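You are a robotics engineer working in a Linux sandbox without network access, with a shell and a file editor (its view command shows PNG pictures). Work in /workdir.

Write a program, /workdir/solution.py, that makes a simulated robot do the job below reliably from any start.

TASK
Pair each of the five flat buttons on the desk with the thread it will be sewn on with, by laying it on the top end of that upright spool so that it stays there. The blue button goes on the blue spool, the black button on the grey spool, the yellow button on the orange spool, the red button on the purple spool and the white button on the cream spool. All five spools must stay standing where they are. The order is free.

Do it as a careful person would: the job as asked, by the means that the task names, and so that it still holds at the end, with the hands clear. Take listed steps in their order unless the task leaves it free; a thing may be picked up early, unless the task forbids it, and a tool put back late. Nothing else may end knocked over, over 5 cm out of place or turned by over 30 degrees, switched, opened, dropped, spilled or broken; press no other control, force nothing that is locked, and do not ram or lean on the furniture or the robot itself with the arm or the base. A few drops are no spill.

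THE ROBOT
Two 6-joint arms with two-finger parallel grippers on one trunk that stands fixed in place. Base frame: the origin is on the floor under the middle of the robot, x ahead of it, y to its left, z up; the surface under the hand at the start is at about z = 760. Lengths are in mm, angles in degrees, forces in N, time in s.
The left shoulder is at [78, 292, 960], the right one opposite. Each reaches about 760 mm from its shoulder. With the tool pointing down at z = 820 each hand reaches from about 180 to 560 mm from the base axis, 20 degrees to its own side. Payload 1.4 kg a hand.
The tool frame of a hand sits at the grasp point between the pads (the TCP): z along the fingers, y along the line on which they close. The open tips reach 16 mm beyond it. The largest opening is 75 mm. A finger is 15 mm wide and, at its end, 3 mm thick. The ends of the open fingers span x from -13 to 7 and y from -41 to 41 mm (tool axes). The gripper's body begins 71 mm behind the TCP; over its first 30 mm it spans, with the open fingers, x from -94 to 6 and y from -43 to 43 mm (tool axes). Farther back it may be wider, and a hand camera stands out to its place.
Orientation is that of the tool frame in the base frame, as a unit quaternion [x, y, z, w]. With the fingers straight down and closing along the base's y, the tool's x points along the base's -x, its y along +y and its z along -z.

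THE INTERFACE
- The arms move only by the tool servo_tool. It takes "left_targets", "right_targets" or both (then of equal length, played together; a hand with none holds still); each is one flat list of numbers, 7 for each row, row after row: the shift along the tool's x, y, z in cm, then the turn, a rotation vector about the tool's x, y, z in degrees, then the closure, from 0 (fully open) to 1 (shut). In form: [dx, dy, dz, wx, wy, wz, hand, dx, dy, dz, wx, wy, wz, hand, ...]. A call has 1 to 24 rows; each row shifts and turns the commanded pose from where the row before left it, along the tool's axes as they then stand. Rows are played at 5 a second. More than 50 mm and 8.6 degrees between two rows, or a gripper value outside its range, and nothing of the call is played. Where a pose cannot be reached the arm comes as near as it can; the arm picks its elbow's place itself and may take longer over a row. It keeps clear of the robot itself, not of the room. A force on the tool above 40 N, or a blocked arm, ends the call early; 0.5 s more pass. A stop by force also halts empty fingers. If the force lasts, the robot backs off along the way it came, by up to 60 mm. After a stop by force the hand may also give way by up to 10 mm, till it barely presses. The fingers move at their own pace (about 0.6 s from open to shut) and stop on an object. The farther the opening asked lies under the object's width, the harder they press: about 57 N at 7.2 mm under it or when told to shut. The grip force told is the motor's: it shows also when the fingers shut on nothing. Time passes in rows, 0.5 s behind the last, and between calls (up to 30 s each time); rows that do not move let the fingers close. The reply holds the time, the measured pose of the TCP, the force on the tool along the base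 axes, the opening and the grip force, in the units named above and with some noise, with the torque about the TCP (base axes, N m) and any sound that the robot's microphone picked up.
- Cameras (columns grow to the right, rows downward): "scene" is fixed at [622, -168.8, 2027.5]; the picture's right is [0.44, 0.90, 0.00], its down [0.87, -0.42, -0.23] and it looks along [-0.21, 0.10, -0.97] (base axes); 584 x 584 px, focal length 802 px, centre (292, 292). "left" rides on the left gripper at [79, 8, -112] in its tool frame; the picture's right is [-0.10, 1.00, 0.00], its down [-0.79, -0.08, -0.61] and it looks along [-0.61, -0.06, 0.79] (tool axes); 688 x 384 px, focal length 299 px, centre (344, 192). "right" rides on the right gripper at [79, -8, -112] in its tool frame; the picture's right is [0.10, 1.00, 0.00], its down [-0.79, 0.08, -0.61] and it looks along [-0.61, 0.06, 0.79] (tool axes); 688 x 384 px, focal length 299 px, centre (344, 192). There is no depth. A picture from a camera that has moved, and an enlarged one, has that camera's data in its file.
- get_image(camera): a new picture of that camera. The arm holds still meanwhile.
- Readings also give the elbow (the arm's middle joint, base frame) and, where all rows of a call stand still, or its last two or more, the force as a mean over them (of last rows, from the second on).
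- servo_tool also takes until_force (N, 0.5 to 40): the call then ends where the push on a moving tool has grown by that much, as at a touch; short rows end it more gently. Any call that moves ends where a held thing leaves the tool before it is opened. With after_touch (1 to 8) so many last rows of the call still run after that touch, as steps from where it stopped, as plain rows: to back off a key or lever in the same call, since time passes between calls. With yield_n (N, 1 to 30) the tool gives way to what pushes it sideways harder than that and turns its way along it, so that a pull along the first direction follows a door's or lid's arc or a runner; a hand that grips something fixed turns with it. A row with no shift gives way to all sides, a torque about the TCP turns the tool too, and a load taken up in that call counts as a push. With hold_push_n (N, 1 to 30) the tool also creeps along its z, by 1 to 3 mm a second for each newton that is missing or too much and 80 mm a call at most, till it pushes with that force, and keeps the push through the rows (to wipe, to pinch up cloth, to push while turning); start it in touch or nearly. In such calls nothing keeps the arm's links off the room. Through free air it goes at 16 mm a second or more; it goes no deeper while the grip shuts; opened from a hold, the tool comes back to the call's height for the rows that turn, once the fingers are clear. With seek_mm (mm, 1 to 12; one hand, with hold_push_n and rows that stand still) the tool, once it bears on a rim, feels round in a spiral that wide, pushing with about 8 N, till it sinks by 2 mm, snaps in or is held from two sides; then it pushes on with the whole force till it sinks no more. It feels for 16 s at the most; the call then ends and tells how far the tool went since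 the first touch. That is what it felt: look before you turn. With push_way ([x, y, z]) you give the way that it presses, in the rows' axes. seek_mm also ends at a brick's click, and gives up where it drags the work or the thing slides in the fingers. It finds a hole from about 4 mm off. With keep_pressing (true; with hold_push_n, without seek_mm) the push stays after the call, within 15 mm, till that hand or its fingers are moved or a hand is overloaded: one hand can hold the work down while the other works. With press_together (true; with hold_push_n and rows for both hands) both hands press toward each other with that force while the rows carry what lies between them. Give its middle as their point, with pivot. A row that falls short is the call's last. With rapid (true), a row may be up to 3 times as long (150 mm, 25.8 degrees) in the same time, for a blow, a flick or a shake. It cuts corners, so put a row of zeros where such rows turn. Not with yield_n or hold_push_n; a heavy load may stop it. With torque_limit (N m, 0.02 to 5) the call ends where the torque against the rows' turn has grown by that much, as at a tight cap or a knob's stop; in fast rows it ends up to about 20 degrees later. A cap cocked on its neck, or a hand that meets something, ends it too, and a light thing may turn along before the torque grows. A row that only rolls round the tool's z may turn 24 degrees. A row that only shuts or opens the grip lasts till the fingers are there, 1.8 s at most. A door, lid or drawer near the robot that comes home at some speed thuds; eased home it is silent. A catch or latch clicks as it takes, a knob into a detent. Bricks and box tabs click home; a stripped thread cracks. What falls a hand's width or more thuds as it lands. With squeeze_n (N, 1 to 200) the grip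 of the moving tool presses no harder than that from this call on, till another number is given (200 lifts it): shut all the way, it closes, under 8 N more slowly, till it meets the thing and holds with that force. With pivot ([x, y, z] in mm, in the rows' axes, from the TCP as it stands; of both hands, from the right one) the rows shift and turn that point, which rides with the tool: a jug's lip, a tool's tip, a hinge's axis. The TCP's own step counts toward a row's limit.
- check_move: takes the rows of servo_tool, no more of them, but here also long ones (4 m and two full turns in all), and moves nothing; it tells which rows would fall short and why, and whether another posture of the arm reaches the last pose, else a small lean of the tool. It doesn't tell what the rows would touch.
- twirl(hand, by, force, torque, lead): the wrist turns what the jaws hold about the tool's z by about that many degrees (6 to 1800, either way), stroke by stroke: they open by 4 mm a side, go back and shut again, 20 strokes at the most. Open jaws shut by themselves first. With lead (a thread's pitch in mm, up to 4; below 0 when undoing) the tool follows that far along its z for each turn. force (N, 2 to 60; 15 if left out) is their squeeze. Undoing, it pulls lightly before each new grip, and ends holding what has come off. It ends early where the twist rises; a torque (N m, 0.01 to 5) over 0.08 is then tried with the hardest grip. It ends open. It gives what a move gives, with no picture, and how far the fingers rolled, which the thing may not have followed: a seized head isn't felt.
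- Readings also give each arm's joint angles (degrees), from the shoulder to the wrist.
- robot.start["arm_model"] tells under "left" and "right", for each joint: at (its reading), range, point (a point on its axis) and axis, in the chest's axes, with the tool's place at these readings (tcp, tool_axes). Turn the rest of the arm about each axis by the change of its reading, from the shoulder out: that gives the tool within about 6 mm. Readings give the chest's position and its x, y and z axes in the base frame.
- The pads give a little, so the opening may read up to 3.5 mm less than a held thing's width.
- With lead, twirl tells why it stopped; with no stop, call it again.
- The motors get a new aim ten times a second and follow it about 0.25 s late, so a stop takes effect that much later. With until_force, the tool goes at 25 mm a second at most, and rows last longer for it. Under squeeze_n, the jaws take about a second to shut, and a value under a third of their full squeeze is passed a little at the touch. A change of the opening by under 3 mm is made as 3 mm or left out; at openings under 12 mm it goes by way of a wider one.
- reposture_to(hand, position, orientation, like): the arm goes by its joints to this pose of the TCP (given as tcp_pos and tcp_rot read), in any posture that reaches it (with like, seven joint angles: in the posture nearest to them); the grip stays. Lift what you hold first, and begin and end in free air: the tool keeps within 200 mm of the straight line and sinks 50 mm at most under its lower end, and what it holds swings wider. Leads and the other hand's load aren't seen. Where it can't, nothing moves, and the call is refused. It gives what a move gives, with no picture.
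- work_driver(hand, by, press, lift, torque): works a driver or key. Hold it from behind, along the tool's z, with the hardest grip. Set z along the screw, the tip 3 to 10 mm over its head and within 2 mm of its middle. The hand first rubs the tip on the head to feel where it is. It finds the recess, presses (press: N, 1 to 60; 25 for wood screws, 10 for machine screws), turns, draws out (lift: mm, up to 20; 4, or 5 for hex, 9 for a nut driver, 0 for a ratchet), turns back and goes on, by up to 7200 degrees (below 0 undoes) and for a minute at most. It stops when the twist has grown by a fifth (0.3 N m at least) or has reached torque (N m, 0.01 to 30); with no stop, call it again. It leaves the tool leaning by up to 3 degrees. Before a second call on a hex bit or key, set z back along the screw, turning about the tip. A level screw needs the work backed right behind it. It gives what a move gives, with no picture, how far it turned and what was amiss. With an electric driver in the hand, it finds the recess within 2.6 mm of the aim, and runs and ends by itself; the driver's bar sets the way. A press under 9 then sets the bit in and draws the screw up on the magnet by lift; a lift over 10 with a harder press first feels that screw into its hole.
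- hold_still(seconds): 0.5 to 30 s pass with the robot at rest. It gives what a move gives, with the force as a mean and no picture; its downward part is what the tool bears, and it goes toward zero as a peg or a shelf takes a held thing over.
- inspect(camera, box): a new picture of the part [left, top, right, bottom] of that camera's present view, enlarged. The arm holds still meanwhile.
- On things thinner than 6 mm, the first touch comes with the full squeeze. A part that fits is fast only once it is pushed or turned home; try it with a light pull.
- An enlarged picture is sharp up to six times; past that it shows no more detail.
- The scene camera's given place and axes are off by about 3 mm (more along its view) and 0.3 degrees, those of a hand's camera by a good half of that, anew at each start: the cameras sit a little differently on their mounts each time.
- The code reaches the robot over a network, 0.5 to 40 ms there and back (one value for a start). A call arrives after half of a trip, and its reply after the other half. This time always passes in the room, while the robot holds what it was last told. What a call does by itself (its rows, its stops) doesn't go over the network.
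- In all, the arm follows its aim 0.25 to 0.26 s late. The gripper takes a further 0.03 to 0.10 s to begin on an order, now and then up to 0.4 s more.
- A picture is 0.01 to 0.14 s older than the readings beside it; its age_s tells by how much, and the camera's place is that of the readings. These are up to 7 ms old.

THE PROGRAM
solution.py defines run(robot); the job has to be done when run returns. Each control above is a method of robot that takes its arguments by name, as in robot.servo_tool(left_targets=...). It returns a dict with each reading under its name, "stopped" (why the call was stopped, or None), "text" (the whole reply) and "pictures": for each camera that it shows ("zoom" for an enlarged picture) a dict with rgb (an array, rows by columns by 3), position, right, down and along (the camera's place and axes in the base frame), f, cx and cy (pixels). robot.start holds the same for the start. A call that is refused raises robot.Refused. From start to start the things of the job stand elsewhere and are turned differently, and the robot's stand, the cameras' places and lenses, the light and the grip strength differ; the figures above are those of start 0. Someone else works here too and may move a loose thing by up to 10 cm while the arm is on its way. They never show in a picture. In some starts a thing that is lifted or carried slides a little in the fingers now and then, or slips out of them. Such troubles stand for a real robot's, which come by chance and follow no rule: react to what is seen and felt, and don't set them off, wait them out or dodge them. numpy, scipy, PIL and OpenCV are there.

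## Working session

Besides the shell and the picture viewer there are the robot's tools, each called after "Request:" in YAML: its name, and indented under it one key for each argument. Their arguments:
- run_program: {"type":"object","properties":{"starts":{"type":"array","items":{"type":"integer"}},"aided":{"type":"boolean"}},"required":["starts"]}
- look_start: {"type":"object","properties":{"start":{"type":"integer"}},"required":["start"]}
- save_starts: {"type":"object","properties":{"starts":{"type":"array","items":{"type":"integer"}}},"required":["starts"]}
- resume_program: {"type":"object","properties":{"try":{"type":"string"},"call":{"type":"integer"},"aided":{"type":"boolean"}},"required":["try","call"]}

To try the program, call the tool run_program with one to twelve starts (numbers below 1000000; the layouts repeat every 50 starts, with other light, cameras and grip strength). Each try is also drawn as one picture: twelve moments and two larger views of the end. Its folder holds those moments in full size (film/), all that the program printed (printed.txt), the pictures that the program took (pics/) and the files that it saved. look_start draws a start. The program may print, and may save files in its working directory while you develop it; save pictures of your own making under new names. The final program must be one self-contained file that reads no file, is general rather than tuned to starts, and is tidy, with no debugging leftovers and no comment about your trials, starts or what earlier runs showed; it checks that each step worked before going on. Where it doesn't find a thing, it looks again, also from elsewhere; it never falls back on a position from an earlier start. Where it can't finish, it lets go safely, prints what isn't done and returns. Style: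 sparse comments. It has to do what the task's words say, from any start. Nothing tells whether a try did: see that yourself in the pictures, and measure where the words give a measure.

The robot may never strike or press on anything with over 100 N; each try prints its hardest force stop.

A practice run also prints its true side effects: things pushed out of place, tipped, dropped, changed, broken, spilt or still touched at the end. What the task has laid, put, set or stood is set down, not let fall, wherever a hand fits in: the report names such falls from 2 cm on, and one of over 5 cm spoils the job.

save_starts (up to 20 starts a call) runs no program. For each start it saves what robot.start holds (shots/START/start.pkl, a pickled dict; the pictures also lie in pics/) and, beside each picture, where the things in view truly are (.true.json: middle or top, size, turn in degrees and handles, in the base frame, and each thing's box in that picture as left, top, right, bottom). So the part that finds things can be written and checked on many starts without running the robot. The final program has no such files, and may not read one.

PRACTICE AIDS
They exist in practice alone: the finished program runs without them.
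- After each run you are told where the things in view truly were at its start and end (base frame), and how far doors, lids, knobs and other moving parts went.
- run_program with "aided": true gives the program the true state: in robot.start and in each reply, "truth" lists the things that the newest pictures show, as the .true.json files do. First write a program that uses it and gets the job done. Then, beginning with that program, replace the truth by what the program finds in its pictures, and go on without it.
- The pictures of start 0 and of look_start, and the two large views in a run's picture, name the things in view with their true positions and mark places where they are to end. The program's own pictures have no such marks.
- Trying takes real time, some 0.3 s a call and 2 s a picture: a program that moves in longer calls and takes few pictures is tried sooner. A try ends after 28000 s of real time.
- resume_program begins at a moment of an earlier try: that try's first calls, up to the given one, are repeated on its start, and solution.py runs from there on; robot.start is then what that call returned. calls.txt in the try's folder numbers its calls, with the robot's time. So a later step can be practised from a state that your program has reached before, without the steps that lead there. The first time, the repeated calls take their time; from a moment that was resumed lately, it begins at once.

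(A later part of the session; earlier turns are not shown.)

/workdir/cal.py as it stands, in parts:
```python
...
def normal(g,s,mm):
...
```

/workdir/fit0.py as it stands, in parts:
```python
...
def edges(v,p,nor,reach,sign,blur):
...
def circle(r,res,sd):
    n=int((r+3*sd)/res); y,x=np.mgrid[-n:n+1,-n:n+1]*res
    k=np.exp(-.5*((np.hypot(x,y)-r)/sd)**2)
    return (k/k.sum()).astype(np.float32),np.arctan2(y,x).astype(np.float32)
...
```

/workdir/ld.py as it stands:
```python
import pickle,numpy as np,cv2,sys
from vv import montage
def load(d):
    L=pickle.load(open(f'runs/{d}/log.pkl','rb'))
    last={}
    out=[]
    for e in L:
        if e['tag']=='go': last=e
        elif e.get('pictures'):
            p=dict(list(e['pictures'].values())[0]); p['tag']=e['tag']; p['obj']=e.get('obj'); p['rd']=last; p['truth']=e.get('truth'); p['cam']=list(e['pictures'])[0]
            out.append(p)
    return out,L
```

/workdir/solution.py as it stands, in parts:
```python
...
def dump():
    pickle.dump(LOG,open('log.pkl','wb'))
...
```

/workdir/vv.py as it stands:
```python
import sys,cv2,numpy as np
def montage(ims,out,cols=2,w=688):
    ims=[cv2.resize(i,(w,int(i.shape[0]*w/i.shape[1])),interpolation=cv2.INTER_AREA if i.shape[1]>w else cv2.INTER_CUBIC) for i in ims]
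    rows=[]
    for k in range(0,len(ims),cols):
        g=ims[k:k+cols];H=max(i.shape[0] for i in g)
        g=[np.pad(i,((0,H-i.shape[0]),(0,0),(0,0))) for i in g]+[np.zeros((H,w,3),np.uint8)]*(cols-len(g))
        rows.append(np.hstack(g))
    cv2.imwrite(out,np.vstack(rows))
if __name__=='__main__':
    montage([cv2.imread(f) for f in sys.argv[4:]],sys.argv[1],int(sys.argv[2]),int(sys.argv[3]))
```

View /workdir/v/a.png

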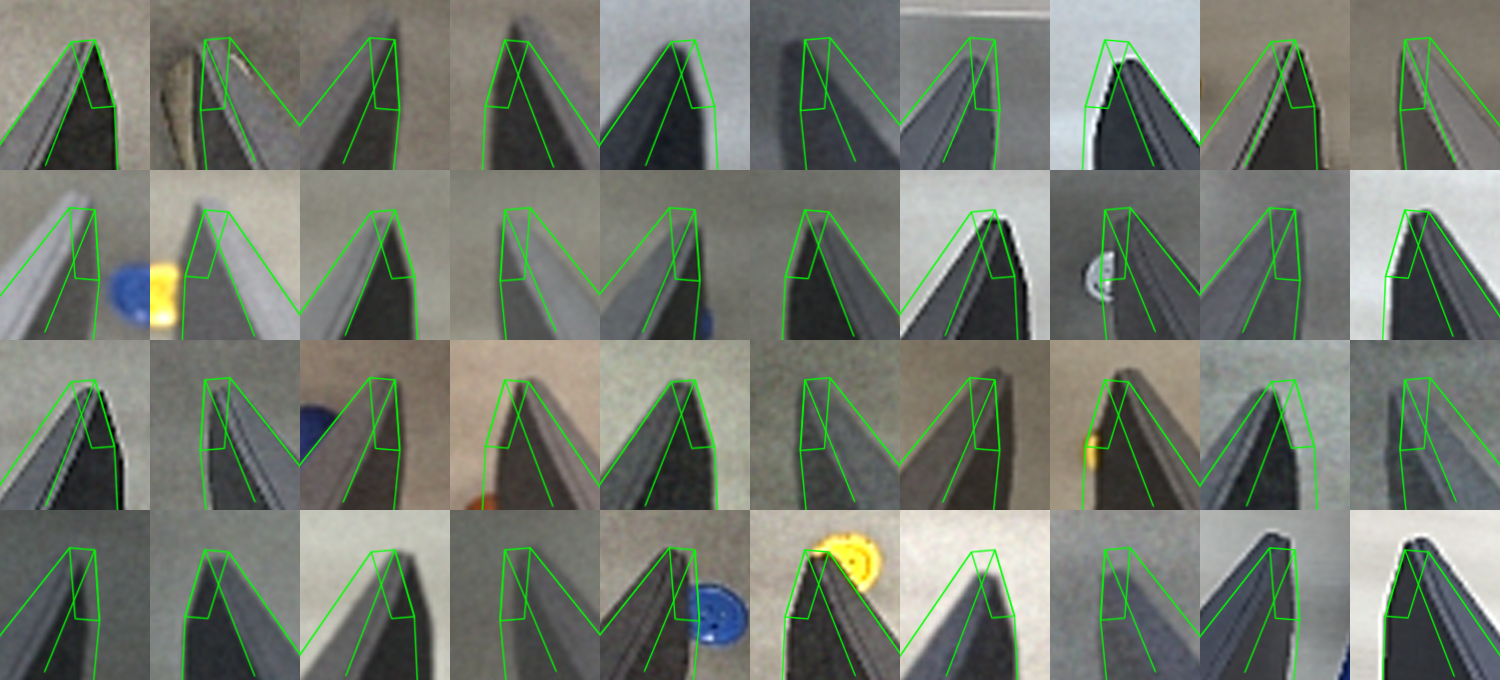

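```bash
cd /workdir; mkdir -p src; cat > src/a_head.py <<'E'
"""Lay each button on the top end of its spool.

The scene camera maps the desk. A hand's camera then measures, against that map, where the
hand truly is, and guides the last millimetres. Lengths are in mm, angles in degrees.
"""
from dataclasses import dataclass

import cv2
import numpy as np
from scipy.optimize import linear_sum_assignment
from scipy.spatial.transform import Rotation

PAIRS = {"blue": "blue", "black": "grey", "yellow": "orange", "red": "purple", "white": "cream"}

UP = np.array([0.0, 0.0, 1.0])
DESK = 760.0
BUTTON_RADIUS, BUTTON_HALF = 10.7, 1.9
SPOOL_RADIUS, SPOOL_HEIGHT = 12.5, 58.0
# A button's place is its middle, a spool's the middle of its top end.
LEVEL = {"button": DESK + BUTTON_HALF, "spool": DESK + SPOOL_HEIGHT}
LAID = LEVEL["spool"] + BUTTON_HALF
WORK_AREA = np.array([[190.0, -480.0], [700.0, 480.0]])

# Outlines: circles as (radius, height), +1 / -1 if paler / darker inside, number of edge samples.
RIM = ([(9.4, -1.9), (10.63, -1.0), (10.69, 0.0), (10.27, 1.0), (9.47, 1.9)], 0, 64)
CORE = ([(6.81, 0.0), (6.81, -3.06)], 1, 48)
BORE = ([(5.46, 0.0)], -1, 24)
THREAD = ([(10.78, -3.06), (12.47, -6.1), (12.47, -52.2), (11.07, -54.9)], 0, 96)
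SHAPE = {"button": [RIM], "spool": [CORE, BORE, THREAD]}

# Corners in the tool frame; a finger's y counts outward from its pad.
FINGER_END = np.array([[6, 0, 16], [6, 3, 16], [-4, 3, 16], [-4, 0, 16],
                       [6, 0, -10], [6, 7, -10], [-31, 7, -10], [-31, 0, -10]], float)
FINGER_ROOT = np.vstack([FINGER_END[4:], [[6, 0, -60], [6, 25, -60], [-83, 25, -60], [-83, 0, -60]]])
FULL_OPENING = 75.0


class Setback(Exception):
    """A step did not work out; the job goes on from a new look at the desk."""


def unit(v):
    return v / np.linalg.norm(v, axis=-1, keepdims=True)


def turn(vector):
    return Rotation.from_rotvec(vector, degrees=True).as_matrix()


def turn_of(matrix):
    return Rotation.from_matrix(matrix).as_rotvec(degrees=True)


def turn_between(a, b):
    axis = np.cross(a, b)
    sine = np.linalg.norm(axis)
    return axis / max(sine, 1e-9) * np.degrees(np.arctan2(sine, a @ b))


def lean(axis):
    return np.linalg.norm(turn_between(axis, UP))


def across(axis):
    a = unit(np.cross([0, 1, 0] if abs(axis[1]) < 0.8 else [1, 0, 0], axis))
    return a, np.cross(axis, a)


def apart(a, b):
    return np.linalg.norm((np.asarray(a)[..., :2] - np.asarray(b)[..., :2]), axis=-1)


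def turned_points(circles, place, axis):
    a, b = across(axis)
    angle = np.linspace(0, 2 * np.pi, 72, endpoint=False)[:, None]
    ring = np.cos(angle) * a + np.sin(angle) * b
    return np.concatenate([place + r * ring + h * axis for r, h in circles])


E
cat > src/b_vision.py <<'E'
class View:
    """A picture, its camera's pose, and a mask of what stands in front of the desk's things."""

    def __init__(self, picture):
        self.rgb = np.asarray(picture["rgb"], np.float32)
        self.eye = np.array(picture["position"], float)
        u, _, vt = np.linalg.svd(np.array([picture[k] for k in ("right", "down", "along")], float))
        self.axes = u @ vt
        self.f = picture["f"]
        self.centre = np.array([picture["cx"], picture["cy"]]) - 0.5
        self.size = np.array(self.rgb.shape[1::-1])
        self.hidden = np.zeros(self.rgb.shape[:2], np.uint8)
        self.blurred = {0: self.rgb}

    def displace(self, rotation, about, shift):
        self.eye = about + rotation @ (self.eye - about) + shift
        self.axes = self.axes @ rotation.T

    def project(self, points):
        d = (points - self.eye) @ self.axes.T
        return self.centre + self.f * d[..., :2] / np.maximum(d[..., 2:], 1.0)

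    def scale(self, point):
        return self.f / max((point - self.eye) @ self.axes[2], 1.0)

    def on_level(self, point, z):
        return self.eye + (point - self.eye) * (z - self.eye[2]) / (point[2] - self.eye[2])

    def sample(self, pixels, blur=0):
        if blur not in self.blurred:
            self.blurred[blur] = cv2.GaussianBlur(self.rgb, (0, 0), blur)
        pixels = pixels.astype(np.float32)
        return cv2.remap(self.blurred[blur], pixels[..., 0], pixels[..., 1], cv2.INTER_LINEAR,
                         borderMode=cv2.BORDER_REPLICATE)

    def hide(self, points, margin):
        hull = cv2.convexHull(np.int32(np.clip(self.project(points), -2e4, 2e4)))
        cv2.fillConvexPoly(self.hidden, hull, 1)
        width = 2 * margin * self.scale(points[0])
        cv2.polylines(self.hidden, [hull], True, 1, int(np.clip(width, 1, 100)))

    def shows(self, pixels, border=3):
        inside = np.all((pixels > border) & (pixels < self.size - 1 - border), axis=-1)
        at = np.clip(pixels, 0, self.size - 1).round().astype(int)
        return inside & (self.hidden[at[..., 1], at[..., 0]] == 0)


@dataclass
class Sighting:
    kind: str
    place: np.ndarray
    axis: np.ndarray
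    spread: np.ndarray  # covariance of the place and of the axis' two tilts
    support: np.ndarray  # for each outline, the share of its visible part that lies on an edge
    visible: np.ndarray
    scale: float
    colour: np.ndarray = None  # cost of each colour name


def along_path(view, corners, count, closed=True):
    """Points spread evenly over a path in the picture, and the path's normals there."""
    if closed:
        corners = np.vstack([corners, corners[:1]])
    pixels = view.project(corners)
    steps = np.diff(pixels, axis=0)
    length = np.r_[0, np.cumsum(np.linalg.norm(steps, axis=1))]
    at = (np.arange(count) + 0.5) * length[-1] / count
    points = np.stack([np.interp(at, length, corners[:, i]) for i in range(3)], axis=1)
    tangent = unit(steps[np.searchsorted(length, at) - 1])
    return points, tangent[:, ::-1] * [1, -1]


def silhouettes(view, shape, place, axis):
    for circles, sign, count in shape:
        points = turned_points(circles, place, axis)
        pixels = view.project(points)
        hull = cv2.convexHull(np.float32(pixels - pixels.mean(axis=0)), returnPoints=False)[:, 0]
        yield *along_path(view, points[hull], count), sign


def find_edges(view, pixels, normals, reach, sign):
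    """Offset and strength of the likeliest edge along each normal."""
    blur = float(np.clip(round(reach / 2) / 2, 0.5, 4))
    offsets = np.linspace(-reach, reach, 33)
    step = offsets[1] - offsets[0]
    half = max(step, 0.6)
    out, side = normals[:, None], normals[:, None, ::-1] * [1, -1]
    line = pixels[:, None] + offsets[:, None] * out
    rise = sum(view.sample(line + s * side - half * out, blur) - view.sample(line + s * side + half * out, blur)
               for s in (-1.2 * blur, 0, 1.2 * blur))
    rise *= 0.42 * np.hypot(blur, 0.6 * half) / half
    strength = np.sqrt((rise ** 2).mean(axis=2))
    if sign:
        strength *= sign * rise[..., 1:].sum(axis=2) > 0
    mid = strength[:, 1:-1]
    merit = (mid >= strength[:, :-2]) * (mid > strength[:, 2:]) * mid / (mid + 12)
    merit *= np.exp(-2 * (offsets[1:-1] / reach) ** 2)
    rows, best = np.arange(len(pixels)), merit.argmax(axis=1) + 1
    a, b, c = (strength[rows, best + i] for i in (-1, 0, 1))
    fine = np.clip((a - c) / (2 * np.minimum(a - 2 * b + c, -1e-6)), -0.5, 0.5)
    return offsets[best] + step * fine, b * (merit.max(axis=1) > 0)


def fit_outlines(view, kind, outlines, place, axis, tilt_doubt, search):
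    """Shifts and tilts a model until its outlines lie on the picture's edges."""
    first_place, first_axis = place, axis
    prior = np.diag([30.0 ** -2] * 3 + [tilt_doubt ** -2] * 2)
    for round_, width in enumerate(np.maximum(search * np.array([1, 1, 0.7, 0.5, 0.3, 0, 0]), 0.7)):
        scale = view.scale(place)
        reach = max(width * scale, 2.0)
        a, b = across(axis)
        slopes, misses, weights, seen = [], [], [], []
        for points, normals, sign in outlines(place, axis):
            pixels = view.project(points)
            miss, strength = find_edges(view, pixels, normals, reach, sign)
            motions = [*np.eye(3), *(np.cross(np.radians(w), points - place) for w in (a, b))]
            slopes.append(np.stack([((view.project(points + 0.1 * m) - pixels) * normals).sum(axis=1) * 10
                                    for m in motions], axis=1))
            seen.append(view.shows(pixels))
            misses.append(miss)
            weights.append(seen[-1] * strength ** 2 / (strength ** 2 + 25))
        slope, miss, weight = map(np.concatenate, (slopes, misses, weights))
        noise = max(reach / 5, 0.4)
        back = turn_between(axis, first_axis)
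        pull = prior @ np.r_[first_place - place, back @ a, back @ b]
        step = np.zeros(5)
        for _ in range(5):
            w = weight / (1 + ((miss - slope @ step) / noise) ** 2) ** (1 if round_ < 3 else 2) / (2 * noise) ** 2
            information = slope.T @ (slope * w[:, None]) + prior
            step = np.linalg.solve(information, slope.T @ (w * miss) + pull)
        place, axis = place + step[:3], turn(step[3] * a + step[4] * b) @ axis
    close = max(0.2 * scale, 0.6)
    support = [np.sum((np.abs(m - s @ step) < close) & (w > 0.25)) / max(v.sum(), 1)
               for s, m, w, v in zip(slopes, misses, weights, seen)]
    return Sighting(kind, place, axis, np.linalg.inv(information), np.array(support),
                    np.array([v.mean() for v in seen]), scale)


def measure(view, kind, place, axis=UP, tilt_doubt=4.0, search=2.0, ranges=(1.0,)):
    """The best fit of a button or spool near a given place, tried at several ranges."""
    def outlines(p, a):
        return silhouettes(view, SHAPE[kind], p, a)

    fits = [fit_outlines(view, kind, outlines, view.eye + r * (place - view.eye), axis, tilt_doubt, search)
            for r in ranges]
    return max(fits, key=lambda s: s.support @ s.visible)


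def circle_kernel(radius, pitch, width):
    n = int((radius + 3 * width) / pitch)
    y, x = np.mgrid[-n:n + 1, -n:n + 1].astype(np.float32) * pitch
    kernel = np.exp(-0.5 * ((np.hypot(x, y) - radius) / width) ** 2)
    return kernel / kernel.sum(), np.arctan2(y, x)


def candidates(view, kind, z, area, most):
    """Places at height z that look round like a button, or like a spool's pale core."""
    def correlate(image, kernel):
        return cv2.filter2D(image, -1, kernel, borderType=cv2.BORDER_CONSTANT)

    pitch = 0.5 if kind == "spool" else 0.8
    x, y = (np.arange(area[0][i], area[1][i], pitch) for i in (0, 1))
    grid = np.stack(np.broadcast_arrays(x[None, :], y[:, None], z), axis=-1)
    pixels = view.project(grid)
    shown = view.shows(pixels)
    if not shown.any():
        return []
    blur = min(round(view.scale(grid[shown].mean(axis=0)) * pitch) / 2, 3)
    plan = cv2.GaussianBlur(view.sample(pixels, blur), (0, 0), 0.8)
    gx, gy = (cv2.Sobel(plan, -1, *d) * shown[..., None] / (8 * pitch) for d in ((1, 0), (0, 1)))
    sizes, scores = (0.9, 1.0, 1.12), []
    if kind == "spool":
        gx, gy = gx[..., 1:].mean(axis=2), gy[..., 1:].mean(axis=2)
        norm = 2 * (np.hypot(gx, gy) + 2)
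        for size in sizes:
            rings = [(sign, *circle_kernel(r * size, pitch, 0.45)) for r, sign in ((5.0, 1), (7.2, -1))]
            scores.append(sum(sign * (correlate(gx / norm, k * np.cos(t)) + correlate(gy / norm, k * np.sin(t)))
                              for sign, k, t in rings))
    else:
        xx, yy, xy = ((a * b).mean(axis=2) for a, b in ((gx, gx), (gy, gy), (gx, gy)))
        norm = xx + yy + 3
        for size in sizes:
            k, t = circle_kernel(11 * size, pitch, 0.6)
            scores.append(correlate((xx - yy) / norm, k * np.cos(2 * t)) + correlate(2 * xy / norm, k * np.sin(2 * t)))
    score, size_at = np.max(scores, axis=0), np.argmax(scores, axis=0)
    found = []
    while len(found) < most and score.max() > (0.27 if kind == "spool" else 0.4):
        row, column = np.unravel_index(score.argmax(), score.shape)
        found.append(view.eye + (grid[row, column] - view.eye) / sizes[size_at[row, column]])
        cv2.circle(score, (int(column), int(row)), int(10 / pitch), 0, -1)
    return found


E
cat > t4.py <<'E'
import pickle,sys,time
exec(open('src/a_head.py').read()+open('src/b_vision.py').read())
from ld import load
np.set_printoptions(suppress=True,precision=2,linewidth=200)
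G=pickle.load(open('cal.pkl','rb')); out={'button':[],'spool':[]}; cur=None; t0=time.time()
for g in G:
    if g['tag']=='survey': continue
    if cur!=g['st']: cur=g['st']; P,L=load(f'006_start{cur}')
    kind='button' if g['tag']=='b' else 'spool'
    X=g['obj']*[1,1,0]+[0,0,LEVEL[kind]]
    if not any(apart(X,o)<1 for k,o in g['objs']): continue
    v=View(P[g['i']+1]); c=candidates(v,kind,LEVEL[kind],[X[:2]-45,X[:2]+45],1)
    if not c: print('none',cur,g['i']); continue
    s=measure(v,kind,c[0],ranges=(.96,1,1.04))
    E=turn(g['x'][3:]); Y=v.eye+g['x'][:3]+E@(s.place-v.eye); ray=unit(Y-v.eye-g['x'][:3])
    e=(Y-X)@ray; side=unit(np.cross(UP,ray)); t=turn_between(UP,E@s.axis)
    out[kind].append([e,t@side,t@np.cross(side,UP),np.sqrt(ray@s.spread[:3,:3]@ray),*np.sqrt(np.diag(s.spread)[3:]),*s.support,cur,g['i'],g['n']])
for k,o in out.items():
    o=np.array(o);print(k,len(o),'range,pitch,roll,sd..,support');print(np.percentile(o[:,:-3],[0,5,25,50,75,95,100],axis=0)); print(o[np.argsort(-abs(o[:,0]))[:4]])
print(time.time()-t0)
E
python3 t4.py
```

```text
button 58 range,pitch,roll,sd..,support
[[-15.24  -7.75  -4.96   1.11   0.71   0.76   0.75]
 [ -3.31  -0.91  -0.68   1.13   0.79   0.83   0.91]
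 [ -1.45   0.23  -0.24   1.21   0.85   0.91   0.97]
 [ -0.78   0.55  -0.05   1.31   0.99   0.97   0.98]
 [ -0.12   0.9    0.27   1.37   1.14   1.15   1.  ]
 [  3.31   1.79   0.96   1.54   1.33   1.31   1.  ]
 [ 15.62   7.74   8.73   1.71   1.43   1.55   1.  ]]
[[ 15.62  -7.75   8.73   1.71   1.15   1.23   0.77   3.     7.     3.  ]
 [-15.24   7.74   0.7    1.31   1.36   1.55   1.     0.    38.     4.  ]
 [-11.32   0.96  -4.96   1.53   1.17   1.17   0.75   0.    15.     5.  ]
 [  9.87   2.94   0.33   1.62   1.09   1.15   0.92   4.    38.     4.  ]]
spool 56 range,pitch,roll,sd..,support
[[-1.3  -1.54 -0.6   0.45  0.1   0.16  0.9   0.75  0.7 ]
 [-0.51 -0.5  -0.12  0.46  0.11  0.17  0.91  0.79  0.76]
 [-0.21 -0.04 -0.03  0.51  0.13  0.19  0.96  0.91  0.9 ]
 [-0.01  0.07 -0.01  0.56  0.14  0.21  0.98  1.    0.97]
 [ 0.22  0.13  0.02  0.59  0.2   0.4   1.    1.    1.  ]
 [ 0.37  0.27  0.05  0.77  0.34  0.54  1.    1.    1.  ]
 [ 0.87  0.49  0.22  1.15  0.45  0.68  1.    1.    1.  ]]
[[-1.3  -1.54 -0.14  0.49  0.14  0.18  0.96  1.    0.99 16.   19.    2.  ]
 [-1.1  -0.57  0.22  0.58  0.14  0.18  0.94  1.    0.99 16.   17.    2.  ]
 [ 0.87 -0.57 -0.6   1.15  0.45  0.68  0.96  0.96  0.7   0.   42.    3.  ]
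 [-0.68  0.25  0.03  0.67  0.22  0.5   0.98  0.92  1.    0.   17.    4.  ]]
8.183130025863647
```

```bash
cd /workdir; cat > dv.py <<'E'
def draw(v,s,w=None,gain=1.8,out=300):
    c=v.project(s.place-(0 if s.kind=='button' else 20)*s.axis); w=w or (16 if s.kind=='button' else 40)*s.scale; z=out/2/w
    M=np.array([[z,0,out/2-z*c[0]],[0,z,out/2-z*c[1]]])
    im=cv2.warpAffine(np.clip(v.rgb[:,:,::-1]*gain,0,255).astype(np.uint8),M,(out,out),flags=cv2.INTER_CUBIC)
    for pts,nor,sg in silhouettes(v,SHAPE[s.kind],s.place,s.axis):
        u=v.project(pts)
        for p,ok in zip(u@M[:,:2].T+M[:,2],v.shows(u)): cv2.circle(im,(int(p[0]*8),int(p[1]*8)),7,(0,255,0) if ok else (0,0,255),-1,cv2.LINE_AA,3)
    return im
E
cat > t5.py <<'E'
import pickle,sys,time
exec(open('src/a_head.py').read()+open('src/b_vision.py').read()+open('dv.py').read())
from ld import load,montage
G=pickle.load(open('cal.pkl','rb')); cur=None; R=[]
for g in G:
    if g['tag']!='b': continue
    if cur!=g['st']: cur=g['st']; P,L=load(f'006_start{cur}')
    kind='button'; X=g['obj']*[1,1,0]+[0,0,LEVEL[kind]]
    v=View(P[g['i']+1]); c=candidates(v,kind,LEVEL[kind],[X[:2]-45,X[:2]+45],1)
    s=measure(v,kind,c[0],ranges=(.96,1,1.04))
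    E=turn(g['x'][3:]); Y=v.eye+g['x'][:3]+E@(s.place-v.eye); ray=unit(Y-v.eye-g['x'][:3]); e=(Y-X)@ray
    im=draw(v,s); cv2.putText(im,f"{cur} {g['i']} {e:.1f} n{g['n']}",(3,15),0,.5,(0,255,255)); R.append((abs(e),im))
R.sort(key=lambda r:-r[0]); montage([r[1] for r in R[:10]],'v/a.png',5,300)
E
python3 t5.py
```

```text
(no output)
```

View /workdir/v/a.png

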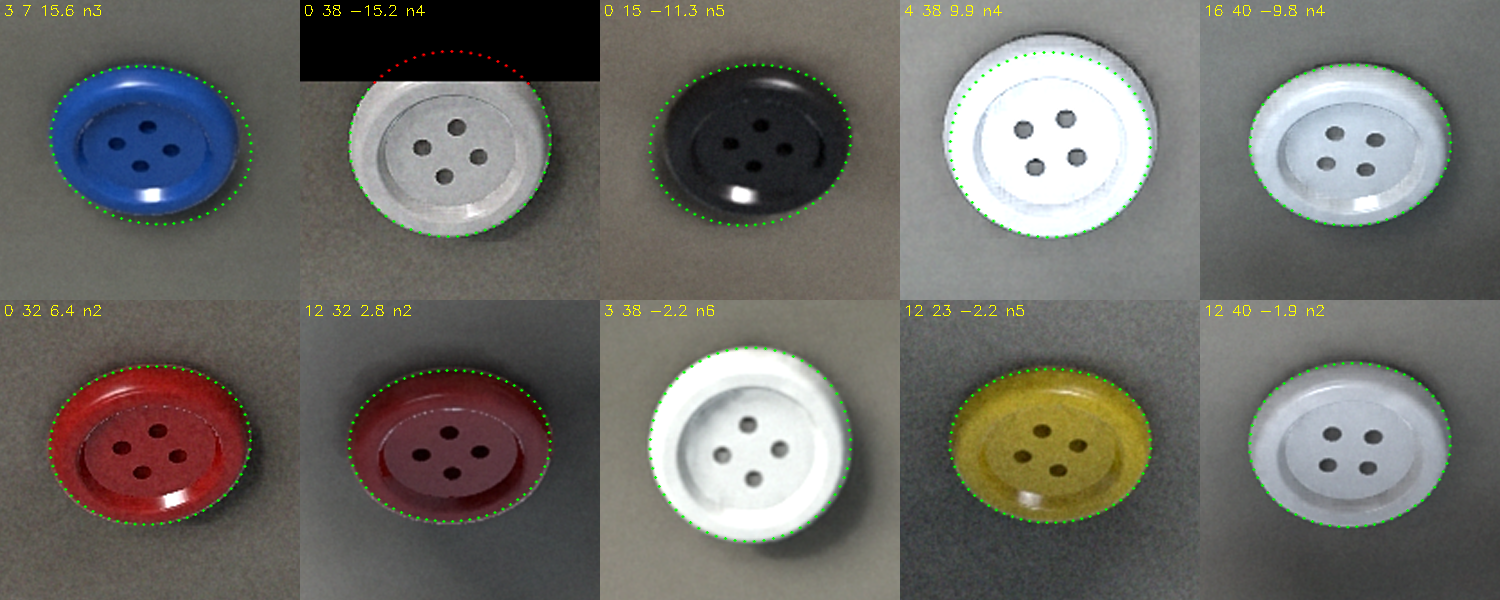

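```bash
cd /workdir; python3 - <<'E'
s=open('src/b_vision.py').read()
s=s.replace("""    strength = np.sqrt((rise ** 2).mean(axis=2))
""","""    # Shadows change the brightness alone, so a change of hue counts for more.
    strength = np.sqrt(rise.mean(axis=2) ** 2 + 4 * rise.var(axis=2))
""")
s=s.replace("""    visible: np.ndarray
    scale: float
""","""    visible: np.ndarray
    merit: float
    scale: float
""")
s=s.replace("""        slopes, misses, weights, seen = [], [], [], []
""","""        slopes, misses, strengths, seen = [], [], [], []
""")
s=s.replace("""            weights.append(seen[-1] * strength ** 2 / (strength ** 2 + 25))
        slope, miss, weight = map(np.concatenate, (slopes, misses, weights))
""","""            strengths.append(seen[-1] * strength)
        slope, miss, strength = map(np.concatenate, (slopes, misses, strengths))
        weight = strength ** 2 / (strength ** 2 + 36)
""")
s=s.replace("""    support = [np.sum((np.abs(m - s @ step) < close) & (w > 0.25)) / max(v.sum(), 1)
               for s, m, w, v in zip(slopes, misses, weights, seen)]
    return Sighting(kind, place, axis, np.linalg.inv(information), np.array(support),
                    np.array([v.mean() for v in seen]), scale)
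""","""    support = [np.sum((np.abs(m - s @ step) < close) & (e > 3)) / max(v.sum(), 1)
               for s, m, e, v in zip(slopes, misses, strengths, seen)]
    merit = np.mean(strength / (strength + 15) / (1 + ((miss - slope @ step) / close) ** 2))
    return Sighting(kind, place, axis, np.linalg.inv(information), np.array(support),
                    np.array([v.mean() for v in seen]), merit, scale)
""")
s=s.replace("key=lambda s: s.support @ s.visible","key=lambda s: s.merit")
open('src/b_vision.py','w').write(s)
E
cat > t6.py <<'E'
import pickle,sys,time
exec(open('src/a_head.py').read()+open('src/b_vision.py').read())
from ld import load
np.set_printoptions(suppress=True,precision=2,linewidth=200)
G=pickle.load(open('cal.pkl','rb')); cur=None; D=[]
for g in G:
    if g['tag']!='b': continue
    if cur!=g['st']: cur=g['st']; P,L=load(f'006_start{cur}')
    X=g['obj']*[1,1,0]+[0,0,LEVEL['button']]
    v=View(P[g['i']+1]); v.displace(turn(g['x'][3:]),v.eye,g['x'][:3]); c=candidates(v,'button',X[2],[X[:2]-45,X[:2]+45],1)
    s=measure(v,'button',c[0],search=1.3,ranges=(.92,.96,1,1.04,1.08))
    if s.visible[0]<1: continue
    ray=unit(X-v.eye); side=unit(np.cross(UP,ray)); t=turn_between(UP,s.axis)
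    (pts,nor,sg),=silhouettes(v,[RIM],s.place,s.axis); u=v.project(pts); off,st=find_edges(v,u,nor,3,0)
    D.append(dict(e=[(s.place-X)@ray,t@side,t@np.cross(side,UP),np.degrees(np.arcsin(-ray[2])),s.support[0],g['n'],cur,g['i']],u=u+off[:,None]*nor,nor=nor,st=st,X=X,v=v,ok=g['n']>=3 and np.sqrt(g['cov'][2,2])<.5))
    v.rgb=v.blurred=v.hidden=None
o=np.array([d['e'] for d in D]);print(np.percentile(o[:,:5],[0,5,25,50,75,95,100],axis=0)); print(o[np.argsort(-abs(o[:,0]))[:6]])
D=[d for d in D if d['ok'] and abs(d['e'][0])<4]; print(len(D))
from scipy.optimize import least_squares
def res(s):
    prof=[(s[0],-1.9),(s[1],-1),(s[2],0),(s[3],1),(s[4],1.9)]; R=[]
    for d in D:
        uv=d['v'].project(turned_points(prof,d['X'],UP)); r=((d['u']*d['nor']).sum(1)-(d['nor']@uv.T).max(1))/d['v'].scale(d['X'])
        r=r-d['nor']@np.linalg.lstsq(d['nor'],r,rcond=None)[0]; R.append(r)
    return np.r_[np.concatenate(R),(s-s0)*.2]
s0=np.array([9.4,10.63,10.69,10.27,9.47]); r=least_squares(res,s0,loss='soft_l1',f_scale=.05); print(r.x,np.std(res(s0)),np.std(r.fun))
E
python3 t6.py
```

```text
[[-10.2   -7.47  -2.6   35.73   0.66]
 [ -1.84  -1.03  -1.04  40.69   0.89]
 [ -0.95   0.17  -0.23  45.31   0.97]
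 [ -0.43   0.39  -0.01  51.66   0.98]
 [  0.1    0.82   0.12  54.66   1.  ]
 [  7.98   1.91   0.61  60.42   1.  ]
 [ 51.57   4.44   4.46  61.79   1.  ]]
[[ 51.57   2.91   0.1   55.58   0.66   4.     0.    38.  ]
 [ 25.69  -7.47   4.46  35.73   0.97   3.     3.     7.  ]
 [ 18.31   4.44  -1.25  50.47   0.72   6.     0.    30.  ]
 [-10.2   -6.02   1.28  36.93   0.97   4.    16.    40.  ]
 [  6.15   3.05  -1.18  44.46   1.     2.     0.    32.  ]
 [ -2.3    1.74  -0.16  58.76   0.95   6.     3.    38.  ]]
40
[ 9.4  10.73 10.58 10.14  9.18] 0.09793422858115672 0.08980040028040062
```

```bash
cd /workdir; sed -i 's/^RIM = .*/RIM = ([(9.4, -1.9), (10.73, -1.0), (10.6, 0.0), (10.14, 1.0), (9.2, 1.9)], 0, 64)/' src/a_head.py
cat > src/d_arm.py <<'E'
def attitude(heading, tilt):
    """The tool's axes with level pads and the fingers leaning forward from straight down."""
    return turn([0, 0, heading]) @ turn([0, 180 - tilt, 0])


def finger(corners, side, opening):
    return (corners + [0, opening / 2, 0]) * [1, side, 1]


class Arm:
    """One arm: its kinematics, its motions, and the error of its readings against the map."""

    JOINTS = [0, 1, 3, 4, 5, 6]
    DEAD_BAND = np.array([0.1, 0.5, 0.1, 0.1, 0.1, 0.1])

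    def __init__(self, robot, side):
        self.robot, self.side = robot, side
        self.outward = 1 if side == "left" else -1
        start = robot.start
        model = {key: np.array(value) for key, value in start["arm_model"][side].items()}
        chest, chest_axes = np.array(start["chest position"]), np.array(start["chest axes"]).T
        self.zero, self.limits = model["at"][self.JOINTS], model["range"][self.JOINTS]
        self.joint_axes = unit(model["axis"][self.JOINTS] @ chest_axes.T)
        self.joint_points = model["point"][self.JOINTS] @ chest_axes.T + chest
        self.zero_pose = (chest + chest_axes @ model["tcp"],
                          Rotation.from_matrix(chest_axes @ model["tool_axes"].T).as_matrix())
        self.take_reading(start)
        self.aim, self.gap = self.reading, FULL_OPENING
        camera, (p, r) = View(start["pictures"][side]), self.reading
        self.camera_place, self.camera_axes = r.T @ (camera.eye - p), camera.axes @ r
        self.lag, self.pushed = np.zeros(6), np.zeros(6)
        self.shift, self.twist = np.zeros(3), np.eye(3)
        self.doubt = np.diag([8.0 ** 2] * 3 + [3.0 ** 2] * 3)
        self.finger_shift = np.zeros(3)
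        self.held = None  # place and axis of the held button in the tool frame
        self.parked = False

    def take_reading(self, reply):
        self.reading = (np.array(reply[f"{self.side}_tcp_pos"], float),
                        Rotation.from_quat(reply[f"{self.side}_tcp_rot"]).as_matrix())
        self.joints = np.array(reply[f"{self.side}_joint angles"], float)[self.JOINTS]
        self.opening = reply[f"{self.side}_opening"]

    @property
    def rotation(self):
        return self.reading[1] @ self.twist

    def to_map(self, points):
        return self.reading[0] + self.shift + points @ self.rotation.T

    def to_tool(self, points):
        return (points - self.reading[0] - self.shift) @ self.rotation

    def reading_for(self, point, place, rotation):
        """What the arm reads when a point of the tool is at this place on the map."""
        return place - rotation @ point - self.shift, rotation @ self.twist.T

    def correct(self, error, doubt):
        self.shift = self.shift + error[:3]
        self.twist = self.reading[1].T @ turn(error[3:]) @ self.rotation
        self.doubt = doubt

    def forward(self, joints):
        r, t, axes, points = np.eye(3), np.zeros(3), [], []
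        for axis, point, angle in zip(self.joint_axes, self.joint_points, joints - self.zero):
            axes.append(r @ axis)
            points.append(r @ point + t)
            step = turn(axes[-1] * angle)
            r, t = step @ r, step @ (t - points[-1]) + points[-1]
        p = r @ self.zero_pose[0] + t
        return p, r @ self.zero_pose[1], np.vstack([np.cross(np.radians(axes), p - points).T, np.transpose(axes)])

    def inverse(self, p, r, joints):
        for _ in range(25):
            at, facing, slope = self.forward(joints)
            miss = np.r_[p - at, turn_of(r @ facing.T)]
            if np.abs(miss).max() < 0.002:
                return joints
            step = np.linalg.lstsq(slope, miss, rcond=None)[0]
            joints = joints + step / max(1, np.abs(step).max() / 20)
        return None

    def bearing(self, place):
        d = place - self.joint_points[0]
        return np.degrees(np.arctan2(d[1], d[0]))

    def posture(self, point, place, rotation):
        """Joint angles for a pose, or None if it lies near a limit or needs a straight arm."""
        seed = np.array([-self.outward * self.bearing(place), 25, 95, 30, 90, 0])
        joints = self.inverse(*self.reading_for(point, place, rotation), seed)
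        if joints is None or joints[2] < 32 or np.any(np.abs(joints - self.limits.mean(axis=1))
                                                      > np.ptp(self.limits, axis=1) / 2 - 4):
            return None
        return joints

    def play(self, rows, **options):
        closure = float(np.clip(1 - self.gap / FULL_OPENING, 0, 1))
        targets = [float(value) for row in rows for value in (*row, closure)]
        before = self.reading
        reply = self.robot.servo_tool(**{f"{self.side}_targets": targets}, **options)
        self.take_reading(reply)
        self.parked = False
        moved = np.linalg.norm(self.reading[0] - before[0])
        turned = np.linalg.norm(turn_of(self.reading[1] @ before[1].T))
        sideways = unit(np.cross(UP, self.reading[0] - self.joint_points[0]))
        drift, swivel = 0.25 + 0.02 * moved + 0.06 * turned, 0.15 + 0.004 * moved + 0.03 * turned
        self.doubt = self.doubt + np.diag([drift ** 2] * 3 + [swivel ** 2] * 3)
        self.doubt[:3, :3] += 2.0 ** 2 * np.outer(sideways, sideways)  # play in the first joint
        if reply["stopped"]:
            self.aim, self.lag = self.reading, np.zeros(6)
            raise Setback(f"the {self.side} arm was stopped: {reply['stopped']}")

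    def glide(self, p, r, pace):
        """Shifts the commanded pose along a line, easing in and out; pace is in mm a row."""
        p0, r0 = self.aim
        spin = turn_of(r0.T @ r)
        count = int(np.ceil(1.5 * max(np.linalg.norm(p - p0) / pace, np.linalg.norm(spin) / 8, 0.1)))
        if count > 24:
            self.glide((p0 + p) / 2, r0 @ turn(spin / 2), pace)
            return self.glide(p, r, pace)
        s = np.linspace(0, 1, count + 1)
        s = s * s * (3 - 2 * s)
        rows = [[*(r0 @ turn(spin * a)).T @ (p - p0) * (b - a) / 10, *spin * (b - a)] for a, b in zip(s, s[1:])]
        self.aim = p, r
        self.play(rows)

    def travel(self, point, place, rotation, pace=45):
        self.lag, self.pushed = np.zeros(6), np.zeros(6)
        self.glide(*self.reading_for(point, place, rotation), pace)

    def step(self, point, place, rotation, pace=12, learn=0.7):
        """A short move, aimed beyond its goal by what the joints' friction will take."""
        now = self.inverse(*self.reading, self.joints)
        goal = self.inverse(*self.reading_for(point, place, rotation), self.joints)
        if now is None or goal is None:
            raise Setback(f"the {self.side} arm cannot reach {np.round(place)}")
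        self.pushed = np.where(np.abs(goal - now) > 0.12, np.sign(goal - now), self.pushed)
        self.glide(*self.forward(goal + self.lag + self.pushed * self.DEAD_BAND)[:2], pace)
        now = self.inverse(*self.reading, self.joints)
        if now is not None:
            self.lag = np.clip(self.lag + learn * (goal - now), -1.2, 1.2)

    def settle(self, point, place, rotation, within=1.0, tries=6):
        for _ in range(tries):
            self.step(point, place, rotation)
            if np.linalg.norm(self.to_map(point) - place) < within:
                return

    def set_gap(self, gap, **options):
        self.gap = gap
        self.play([[0] * 6] * 2, **options)

    def tip(self):
        """The middle between the fingers' lowest corners, in the tool frame."""
        return FINGER_END[0] + self.finger_shift

    def rise(self):
        """Lifts the fingers straight up to where they clear the spools."""
        tip = self.to_map(self.tip())
        if tip[2] < TRAVEL_HEIGHT - 12:
            self.step(self.tip(), np.r_[tip[:2], TRAVEL_HEIGHT], self.rotation, pace=20, learn=0)

    def park(self):
        if not self.parked:
            self.rise()
            self.gap = FULL_OPENING
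            tip = self.to_map(self.tip())
            if tip[2] < 900 and abs(tip[1]) < 400:
                self.travel(self.tip(), np.r_[tip[:2] + 0.2 * (self.joint_points[0] - tip)[:2], 910], self.rotation)
            self.travel(self.tip(), np.array([225, 500 * self.outward, 960]), attitude(50 * self.outward, 0))
            self.parked = True

    def look(self, middle=None, span=None):
        """A picture in the map's frame with the hand masked; enlarged to a span round a place if given."""
        if middle is None:
            picture = self.robot.get_image(camera=self.side)["pictures"][self.side]
        else:
            whole = self.robot.start["pictures"][self.side]
            x, y, depth = self.camera_axes @ (self.to_tool(middle) - self.camera_place)
            size = np.array(whole["rgb"].shape[1::-1])
            half = size / 2 * np.clip(whole["f"] * span / max(depth, 50) / size[1], 1 / 6, 1)
            centre = np.clip([whole["cx"], whole["cy"]] + whole["f"] * np.array([x, y]) / max(depth, 50),
                             half, size - half)
            box = [float(value) for value in (*(centre - half), *(centre + half))]
            picture = self.robot.inspect(camera=self.side, box=box)["pictures"]["zoom"]
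        view = View(picture)
        r = view.axes.T @ self.camera_axes
        self.reading = view.eye - r @ self.camera_place, r
        view.displace(self.rotation @ r.T, self.reading[0], self.shift)
        for side in (-1, 1):
            for corners in (FINGER_END, FINGER_ROOT):
                view.hide(self.to_map(finger(corners, side, self.opening) + self.finger_shift), 0.7)
        view.hide(self.to_map(PALM), 2)
        return view


E
python3 - <<'E'
s=open('/workdir/src/a_head.py').read()
s=s.replace("FULL_OPENING = 75.0\n","PALM = np.array([[x, y, z] for z in (-62, -100) for x in (-94, 6) for y in (-55, 55)], float)\nFULL_OPENING = 75.0\nTRAVEL_HEIGHT = LAID + 42\n")
open('/workdir/src/a_head.py','w').write(s)
E
cat > e5.py <<'E'
import pickle
def run(robot):
    A=[Arm(robot,s) for s in('left','right')]
    for a in A: a.park()
    r=robot.get_image(camera='scene'); whole=View(r['pictures']['scene']); pics=[r['pictures']['scene']]
    x,y=(np.arange(WORK_AREA[0,i],WORK_AREA[1,i],20) for i in(0,1))
    px=whole.project(np.array([[a,b,790] for a in x for b in y])); px=px[whole.shows(px)]
    half=whole.size[0]/2/2.4; margin=45*whole.scale(np.array([450,0,790]))
    lo,hi=np.maximum(px.min(0)-margin,0)+half,np.minimum(px.max(0)+margin,whole.size)-half
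    n=np.ceil(np.maximum(hi-lo,0)/(2*half-2*margin)).astype(int)+1
    for u in np.linspace(lo[0],hi[0],n[0]):
        for v in np.linspace(lo[1],hi[1],n[1]):
            if (np.abs(px-[u,v]).max(1)<half-margin).any():
                pics.append(robot.inspect(camera='scene',box=[u-half,v-half,u+half,v+half])['pictures']['zoom'])
    truth=r['truth']
    hand=[]
    for a in A:
        a.travel(a.tip(),np.array([400,a.outward*170,880]),attitude(-15*a.outward,15))
        rr=robot.get_image(camera=a.side); truth=truth+rr['truth']
        hand.append((a.side,rr['pictures'][a.side],robot.inspect(camera=a.side,box=[229,106,459,234])['pictures']['zoom'],a.reading,a.opening))
        a.park()
    pickle.dump(dict(pics=pics,truth=truth,hand=hand),open('sv.pkl','wb'))
E
cat src/a_head.py src/b_vision.py src/d_arm.py e5.py > solution.py; df -h /workdir | tail -1
```

```text
/dev/vda        252G  1.8G   80G   3% /
```

Request:
run_program:
  starts: [1,6,13,17,19,22]
  aided: true

```text
start 1: the program ran to its end; ended at 21 s after 19 calls; force stops 0; side effects: none; picture: runs/008_start1/film.png
truly, at the start (base frame, mm): button middle [517.0, -255.0, 762.0], turned 149.0 degrees; thread spool middle [557.0, -251.0, 789.0], turned -154.0 degrees; button middle [368.0, -188.0, 762.0], turned -144.0 degrees; thread spool middle [540.0, -162.0, 789.0], turned 139.0 degrees; button middle [463.0, -99.0, 762.0], turned -77.0 degrees; thread spool middle [584.0, -59.0, 789.0], turned -128.0 degrees; button middle [355.0, 83.0, 762.0], turned 163.0 degrees; thread spool middle [535.0, 97.0, 789.0], turned 34.0 degrees; button middle [429.0, 266.0, 762.0], turned 146.0 degrees; thread spool middle [553.0, 192.0, 789.0], turned 88.0 degrees
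truly, at the end (base frame, mm): button middle [517.0, -255.0, 762.0], turned 149.0 degrees; thread spool middle [557.0, -251.0, 789.0], turned -154.0 degrees; button middle [368.0, -188.0, 762.0], turned -144.0 degrees; thread spool middle [540.0, -162.0, 789.0], turned 139.0 degrees; button middle [463.0, -99.0, 762.0], turned -77.0 degrees; thread spool middle [584.0, -59.0, 789.0], turned -128.0 degrees; button middle [355.0, 83.0, 762.0], turned 163.0 degrees; thread spool middle [535.0, 97.0, 789.0], turned 34.0 degrees; button middle [429.0, 266.0, 762.0], turned 146.0 degrees; thread spool middle [553.0, 192.0, 789.0], turned 88.0 degrees

start 6: the program ran to its end; ended at 21 s after 19 calls; force stops 0; side effects: none; picture: runs/008_start6/film.png
truly, at the start (base frame, mm): button middle [350.0, -347.0, 762.0], turned -83.0 degrees; thread spool middle [465.0, -276.0, 789.0], turned 3.0 degrees; button middle [449.0, -202.0, 762.0], turned -173.0 degrees; thread spool middle [498.0, -232.0, 789.0], turned -91.0 degrees; button middle [446.0, -141.0, 762.0], turned -157.0 degrees; thread spool middle [545.0, -180.0, 789.0], turned -74.0 degrees; button middle [450.0, 100.0, 762.0], turned -88.0 degrees; thread spool middle [481.0, 76.0, 789.0], turned 76.0 degrees; button middle [432.0, 175.0, 762.0], turned 150.0 degrees; thread spool middle [488.0, 181.0, 789.0], turned 98.0 degrees; sewing thread middle [635.0, -318.0, 760.0]; wrist strap middle [626.0, -480.0, 762.0]
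truly, at the end (base frame, mm): button middle [350.0, -347.0, 762.0], turned -83.0 degrees; thread spool middle [465.0, -276.0, 789.0], turned 3.0 degrees; button middle [449.0, -202.0, 762.0], turned -173.0 degrees; thread spool middle [498.0, -232.0, 789.0], turned -91.0 degrees; button middle [446.0, -141.0, 762.0], turned -157.0 degrees; thread spool middle [545.0, -180.0, 789.0], turned -74.0 degrees; button middle [450.0, 100.0, 762.0], turned -88.0 degrees; thread spool middle [481.0, 76.0, 789.0], turned 76.0 degrees; button middle [432.0, 175.0, 762.0], turned 150.0 degrees; thread spool middle [488.0, 181.0, 789.0], turned 98.0 degrees; wrist strap middle [626.0, -480.0, 762.0]

start 13: the program ran to its end; ended at 21 s after 22 calls; force stops 0; side effects: none; picture: runs/008_start13/film.png
truly, at the start (base frame, mm): button middle [402.0, -295.0, 762.0], turned 61.0 degrees; thread spool middle [494.0, -273.0, 789.0], turned 156.0 degrees; button middle [355.0, -235.0, 762.0], turned 124.0 degrees; thread spool middle [448.0, -183.0, 789.0], turned -111.0 degrees; button middle [420.0, -148.0, 762.0], turned 0.0 degrees; thread spool middle [513.0, -109.0, 789.0], turned -172.0 degrees; button middle [394.0, 39.0, 762.0], turned 176.0 degrees; thread spool middle [515.0, 71.0, 789.0], turned 156.0 degrees; button middle [348.0, 156.0, 762.0], turned 4.0 degrees; thread spool middle [451.0, 179.0, 789.0], turned -141.0 degrees; sewing thread middle [635.0, -368.0, 760.0]; pair of shorts middle [717.0, -146.0, 766.0], its own corners [[639.0, -13.0, 761.0], [625.0, -9.0, 761.0], [655.0, -371.0, 762.0], [605.0, -248.0, 762.0]], 56% lying open
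truly, at the end (base frame, mm): button middle [402.0, -295.0, 762.0], turned 61.0 degrees; thread spool middle [494.0, -273.0, 789.0], turned 156.0 degrees; button middle [355.0, -235.0, 762.0], turned 124.0 degrees; thread spool middle [448.0, -183.0, 789.0], turned -111.0 degrees; button middle [420.0, -148.0, 762.0], turned 0.0 degrees; thread spool middle [513.0, -109.0, 789.0], turned -172.0 degrees; button middle [394.0, 39.0, 762.0], turned 176.0 degrees; thread spool middle [515.0, 71.0, 789.0], turned 156.0 degrees; button middle [348.0, 156.0, 762.0], turned 4.0 degrees; thread spool middle [451.0, 179.0, 789.0], turned -141.0 degrees

start 17: the program ran to its end; ended at 22 s after 22 calls; force stops 0; side effects: none; picture: runs/008_start17/film.png
truly, at the start (base frame, mm): button middle [314.0, -326.0, 762.0], turned 8.0 degrees; thread spool middle [521.0, -301.0, 789.0], turned 169.0 degrees; button middle [410.0, -239.0, 762.0], turned -81.0 degrees; thread spool middle [513.0, -197.0, 789.0], turned 142.0 degrees; button middle [329.0, -148.0, 762.0], turned -149.0 degrees; thread spool middle [542.0, -80.0, 789.0], turned 175.0 degrees; button middle [433.0, 43.0, 762.0], turned 149.0 degrees; thread spool middle [533.0, 49.0, 789.0], turned 168.0 degrees; button middle [406.0, 191.0, 762.0], turned 108.0 degrees; thread spool middle [456.0, 169.0, 789.0], turned 32.0 degrees; sewing thread middle [635.0, -368.0, 760.0]
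truly, at the end (base frame, mm): button middle [314.0, -326.0, 762.0], turned 8.0 degrees; thread spool middle [521.0, -301.0, 789.0], turned 169.0 degrees; button middle [410.0, -239.0, 762.0], turned -81.0 degrees; thread spool middle [513.0, -197.0, 789.0], turned 142.0 degrees; button middle [329.0, -148.0, 762.0], turned -149.0 degrees; thread spool middle [542.0, -80.0, 789.0], turned 175.0 degrees; button middle [433.0, 43.0, 762.0], turned 149.0 degrees; thread spool middle [533.0, 49.0, 789.0], turned 168.0 degrees; button middle [406.0, 191.0, 762.0], turned 108.0 degrees; thread spool middle [456.0, 169.0, 789.0], turned 32.0 degrees; wrist strap middle [626.0, -530.0, 762.0]

start 19: the program ran to its end; ended at 22 s after 22 calls; force stops 0; side effects: none; picture: runs/008_start19/film.png
truly, at the start (base frame, mm): button middle [421.0, -342.0, 762.0], turned 46.0 degrees; thread spool middle [531.0, -284.0, 789.0], turned -135.0 degrees; button middle [441.0, -219.0, 762.0], turned -73.0 degrees; thread spool middle [504.0, -209.0, 789.0], turned 25.0 degrees; button middle [462.0, -153.0, 762.0], turned 143.0 degrees; thread spool middle [567.0, -72.0, 789.0], turned -134.0 degrees; button middle [396.0, 93.0, 762.0], turned 0.0 degrees; thread spool middle [483.0, 12.0, 789.0], turned 59.0 degrees; button middle [447.0, 204.0, 762.0], turned 117.0 degrees; thread spool middle [579.0, 120.0, 789.0], turned 41.0 degrees
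truly, at the end (base frame, mm): button middle [421.0, -342.0, 762.0], turned 46.0 degrees; thread spool middle [531.0, -284.0, 789.0], turned -135.0 degrees; button middle [441.0, -219.0, 762.0], turned -73.0 degrees; thread spool middle [504.0, -209.0, 789.0], turned 25.0 degrees; button middle [462.0, -153.0, 762.0], turned 143.0 degrees; thread spool middle [567.0, -72.0, 789.0], turned -134.0 degrees; button middle [396.0, 93.0, 762.0], turned 0.0 degrees; thread spool middle [483.0, 12.0, 789.0], turned 59.0 degrees; button middle [447.0, 204.0, 762.0], turned 117.0 degrees; thread spool middle [579.0, 120.0, 789.0], turned 41.0 degrees

start 22: the program ran to its end; ended at 22 s after 19 calls; force stops 0; side effects: none; picture: runs/008_start22/film.png
truly, at the start (base frame, mm): button middle [275.0, -224.0, 762.0], turned -36.0 degrees; thread spool middle [386.0, -241.0, 789.0], turned 136.0 degrees; button middle [330.0, -127.0, 762.0], turned 155.0 degrees; thread spool middle [404.0, -162.0, 789.0], turned -134.0 degrees; button middle [297.0, -47.0, 762.0], turned 8.0 degrees; thread spool middle [468.0, -3.0, 789.0], turned 137.0 degrees; button middle [326.0, 149.0, 762.0], turned -100.0 degrees; thread spool middle [451.0, 191.0, 789.0], turned -120.0 degrees; button middle [308.0, 249.0, 762.0], turned -21.0 degrees; thread spool middle [415.0, 286.0, 789.0], turned -172.0 degrees; sewing thread middle [585.0, -268.0, 760.0]; pair of shorts middle [667.0, -46.0, 766.0], its own corners [[589.0, 87.0, 761.0], [575.0, 91.0, 761.0], [605.0, -271.0, 762.0], [555.0, -148.0, 762.0]], 56% lying open
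truly, at the end (base frame, mm): button middle [275.0, -224.0, 762.0], turned -36.0 degrees; thread spool middle [386.0, -241.0, 789.0], turned 136.0 degrees; button middle [330.0, -127.0, 762.0], turned 155.0 degrees; thread spool middle [404.0, -162.0, 789.0], turned -134.0 degrees; button middle [297.0, -47.0, 762.0], turned 8.0 degrees; thread spool middle [468.0, -3.0, 789.0], turned 137.0 degrees; button middle [326.0, 149.0, 762.0], turned -100.0 degrees; thread spool middle [451.0, 191.0, 789.0], turned -120.0 degrees; button middle [308.0, 249.0, 762.0], turned -21.0 degrees; thread spool middle [415.0, 286.0, 789.0], turned -172.0 degrees; wrist strap middle [576.0, -430.0, 762.0]; charging cable plug middle [625.0, -448.0, 763.0], turned -54.0 degrees
```

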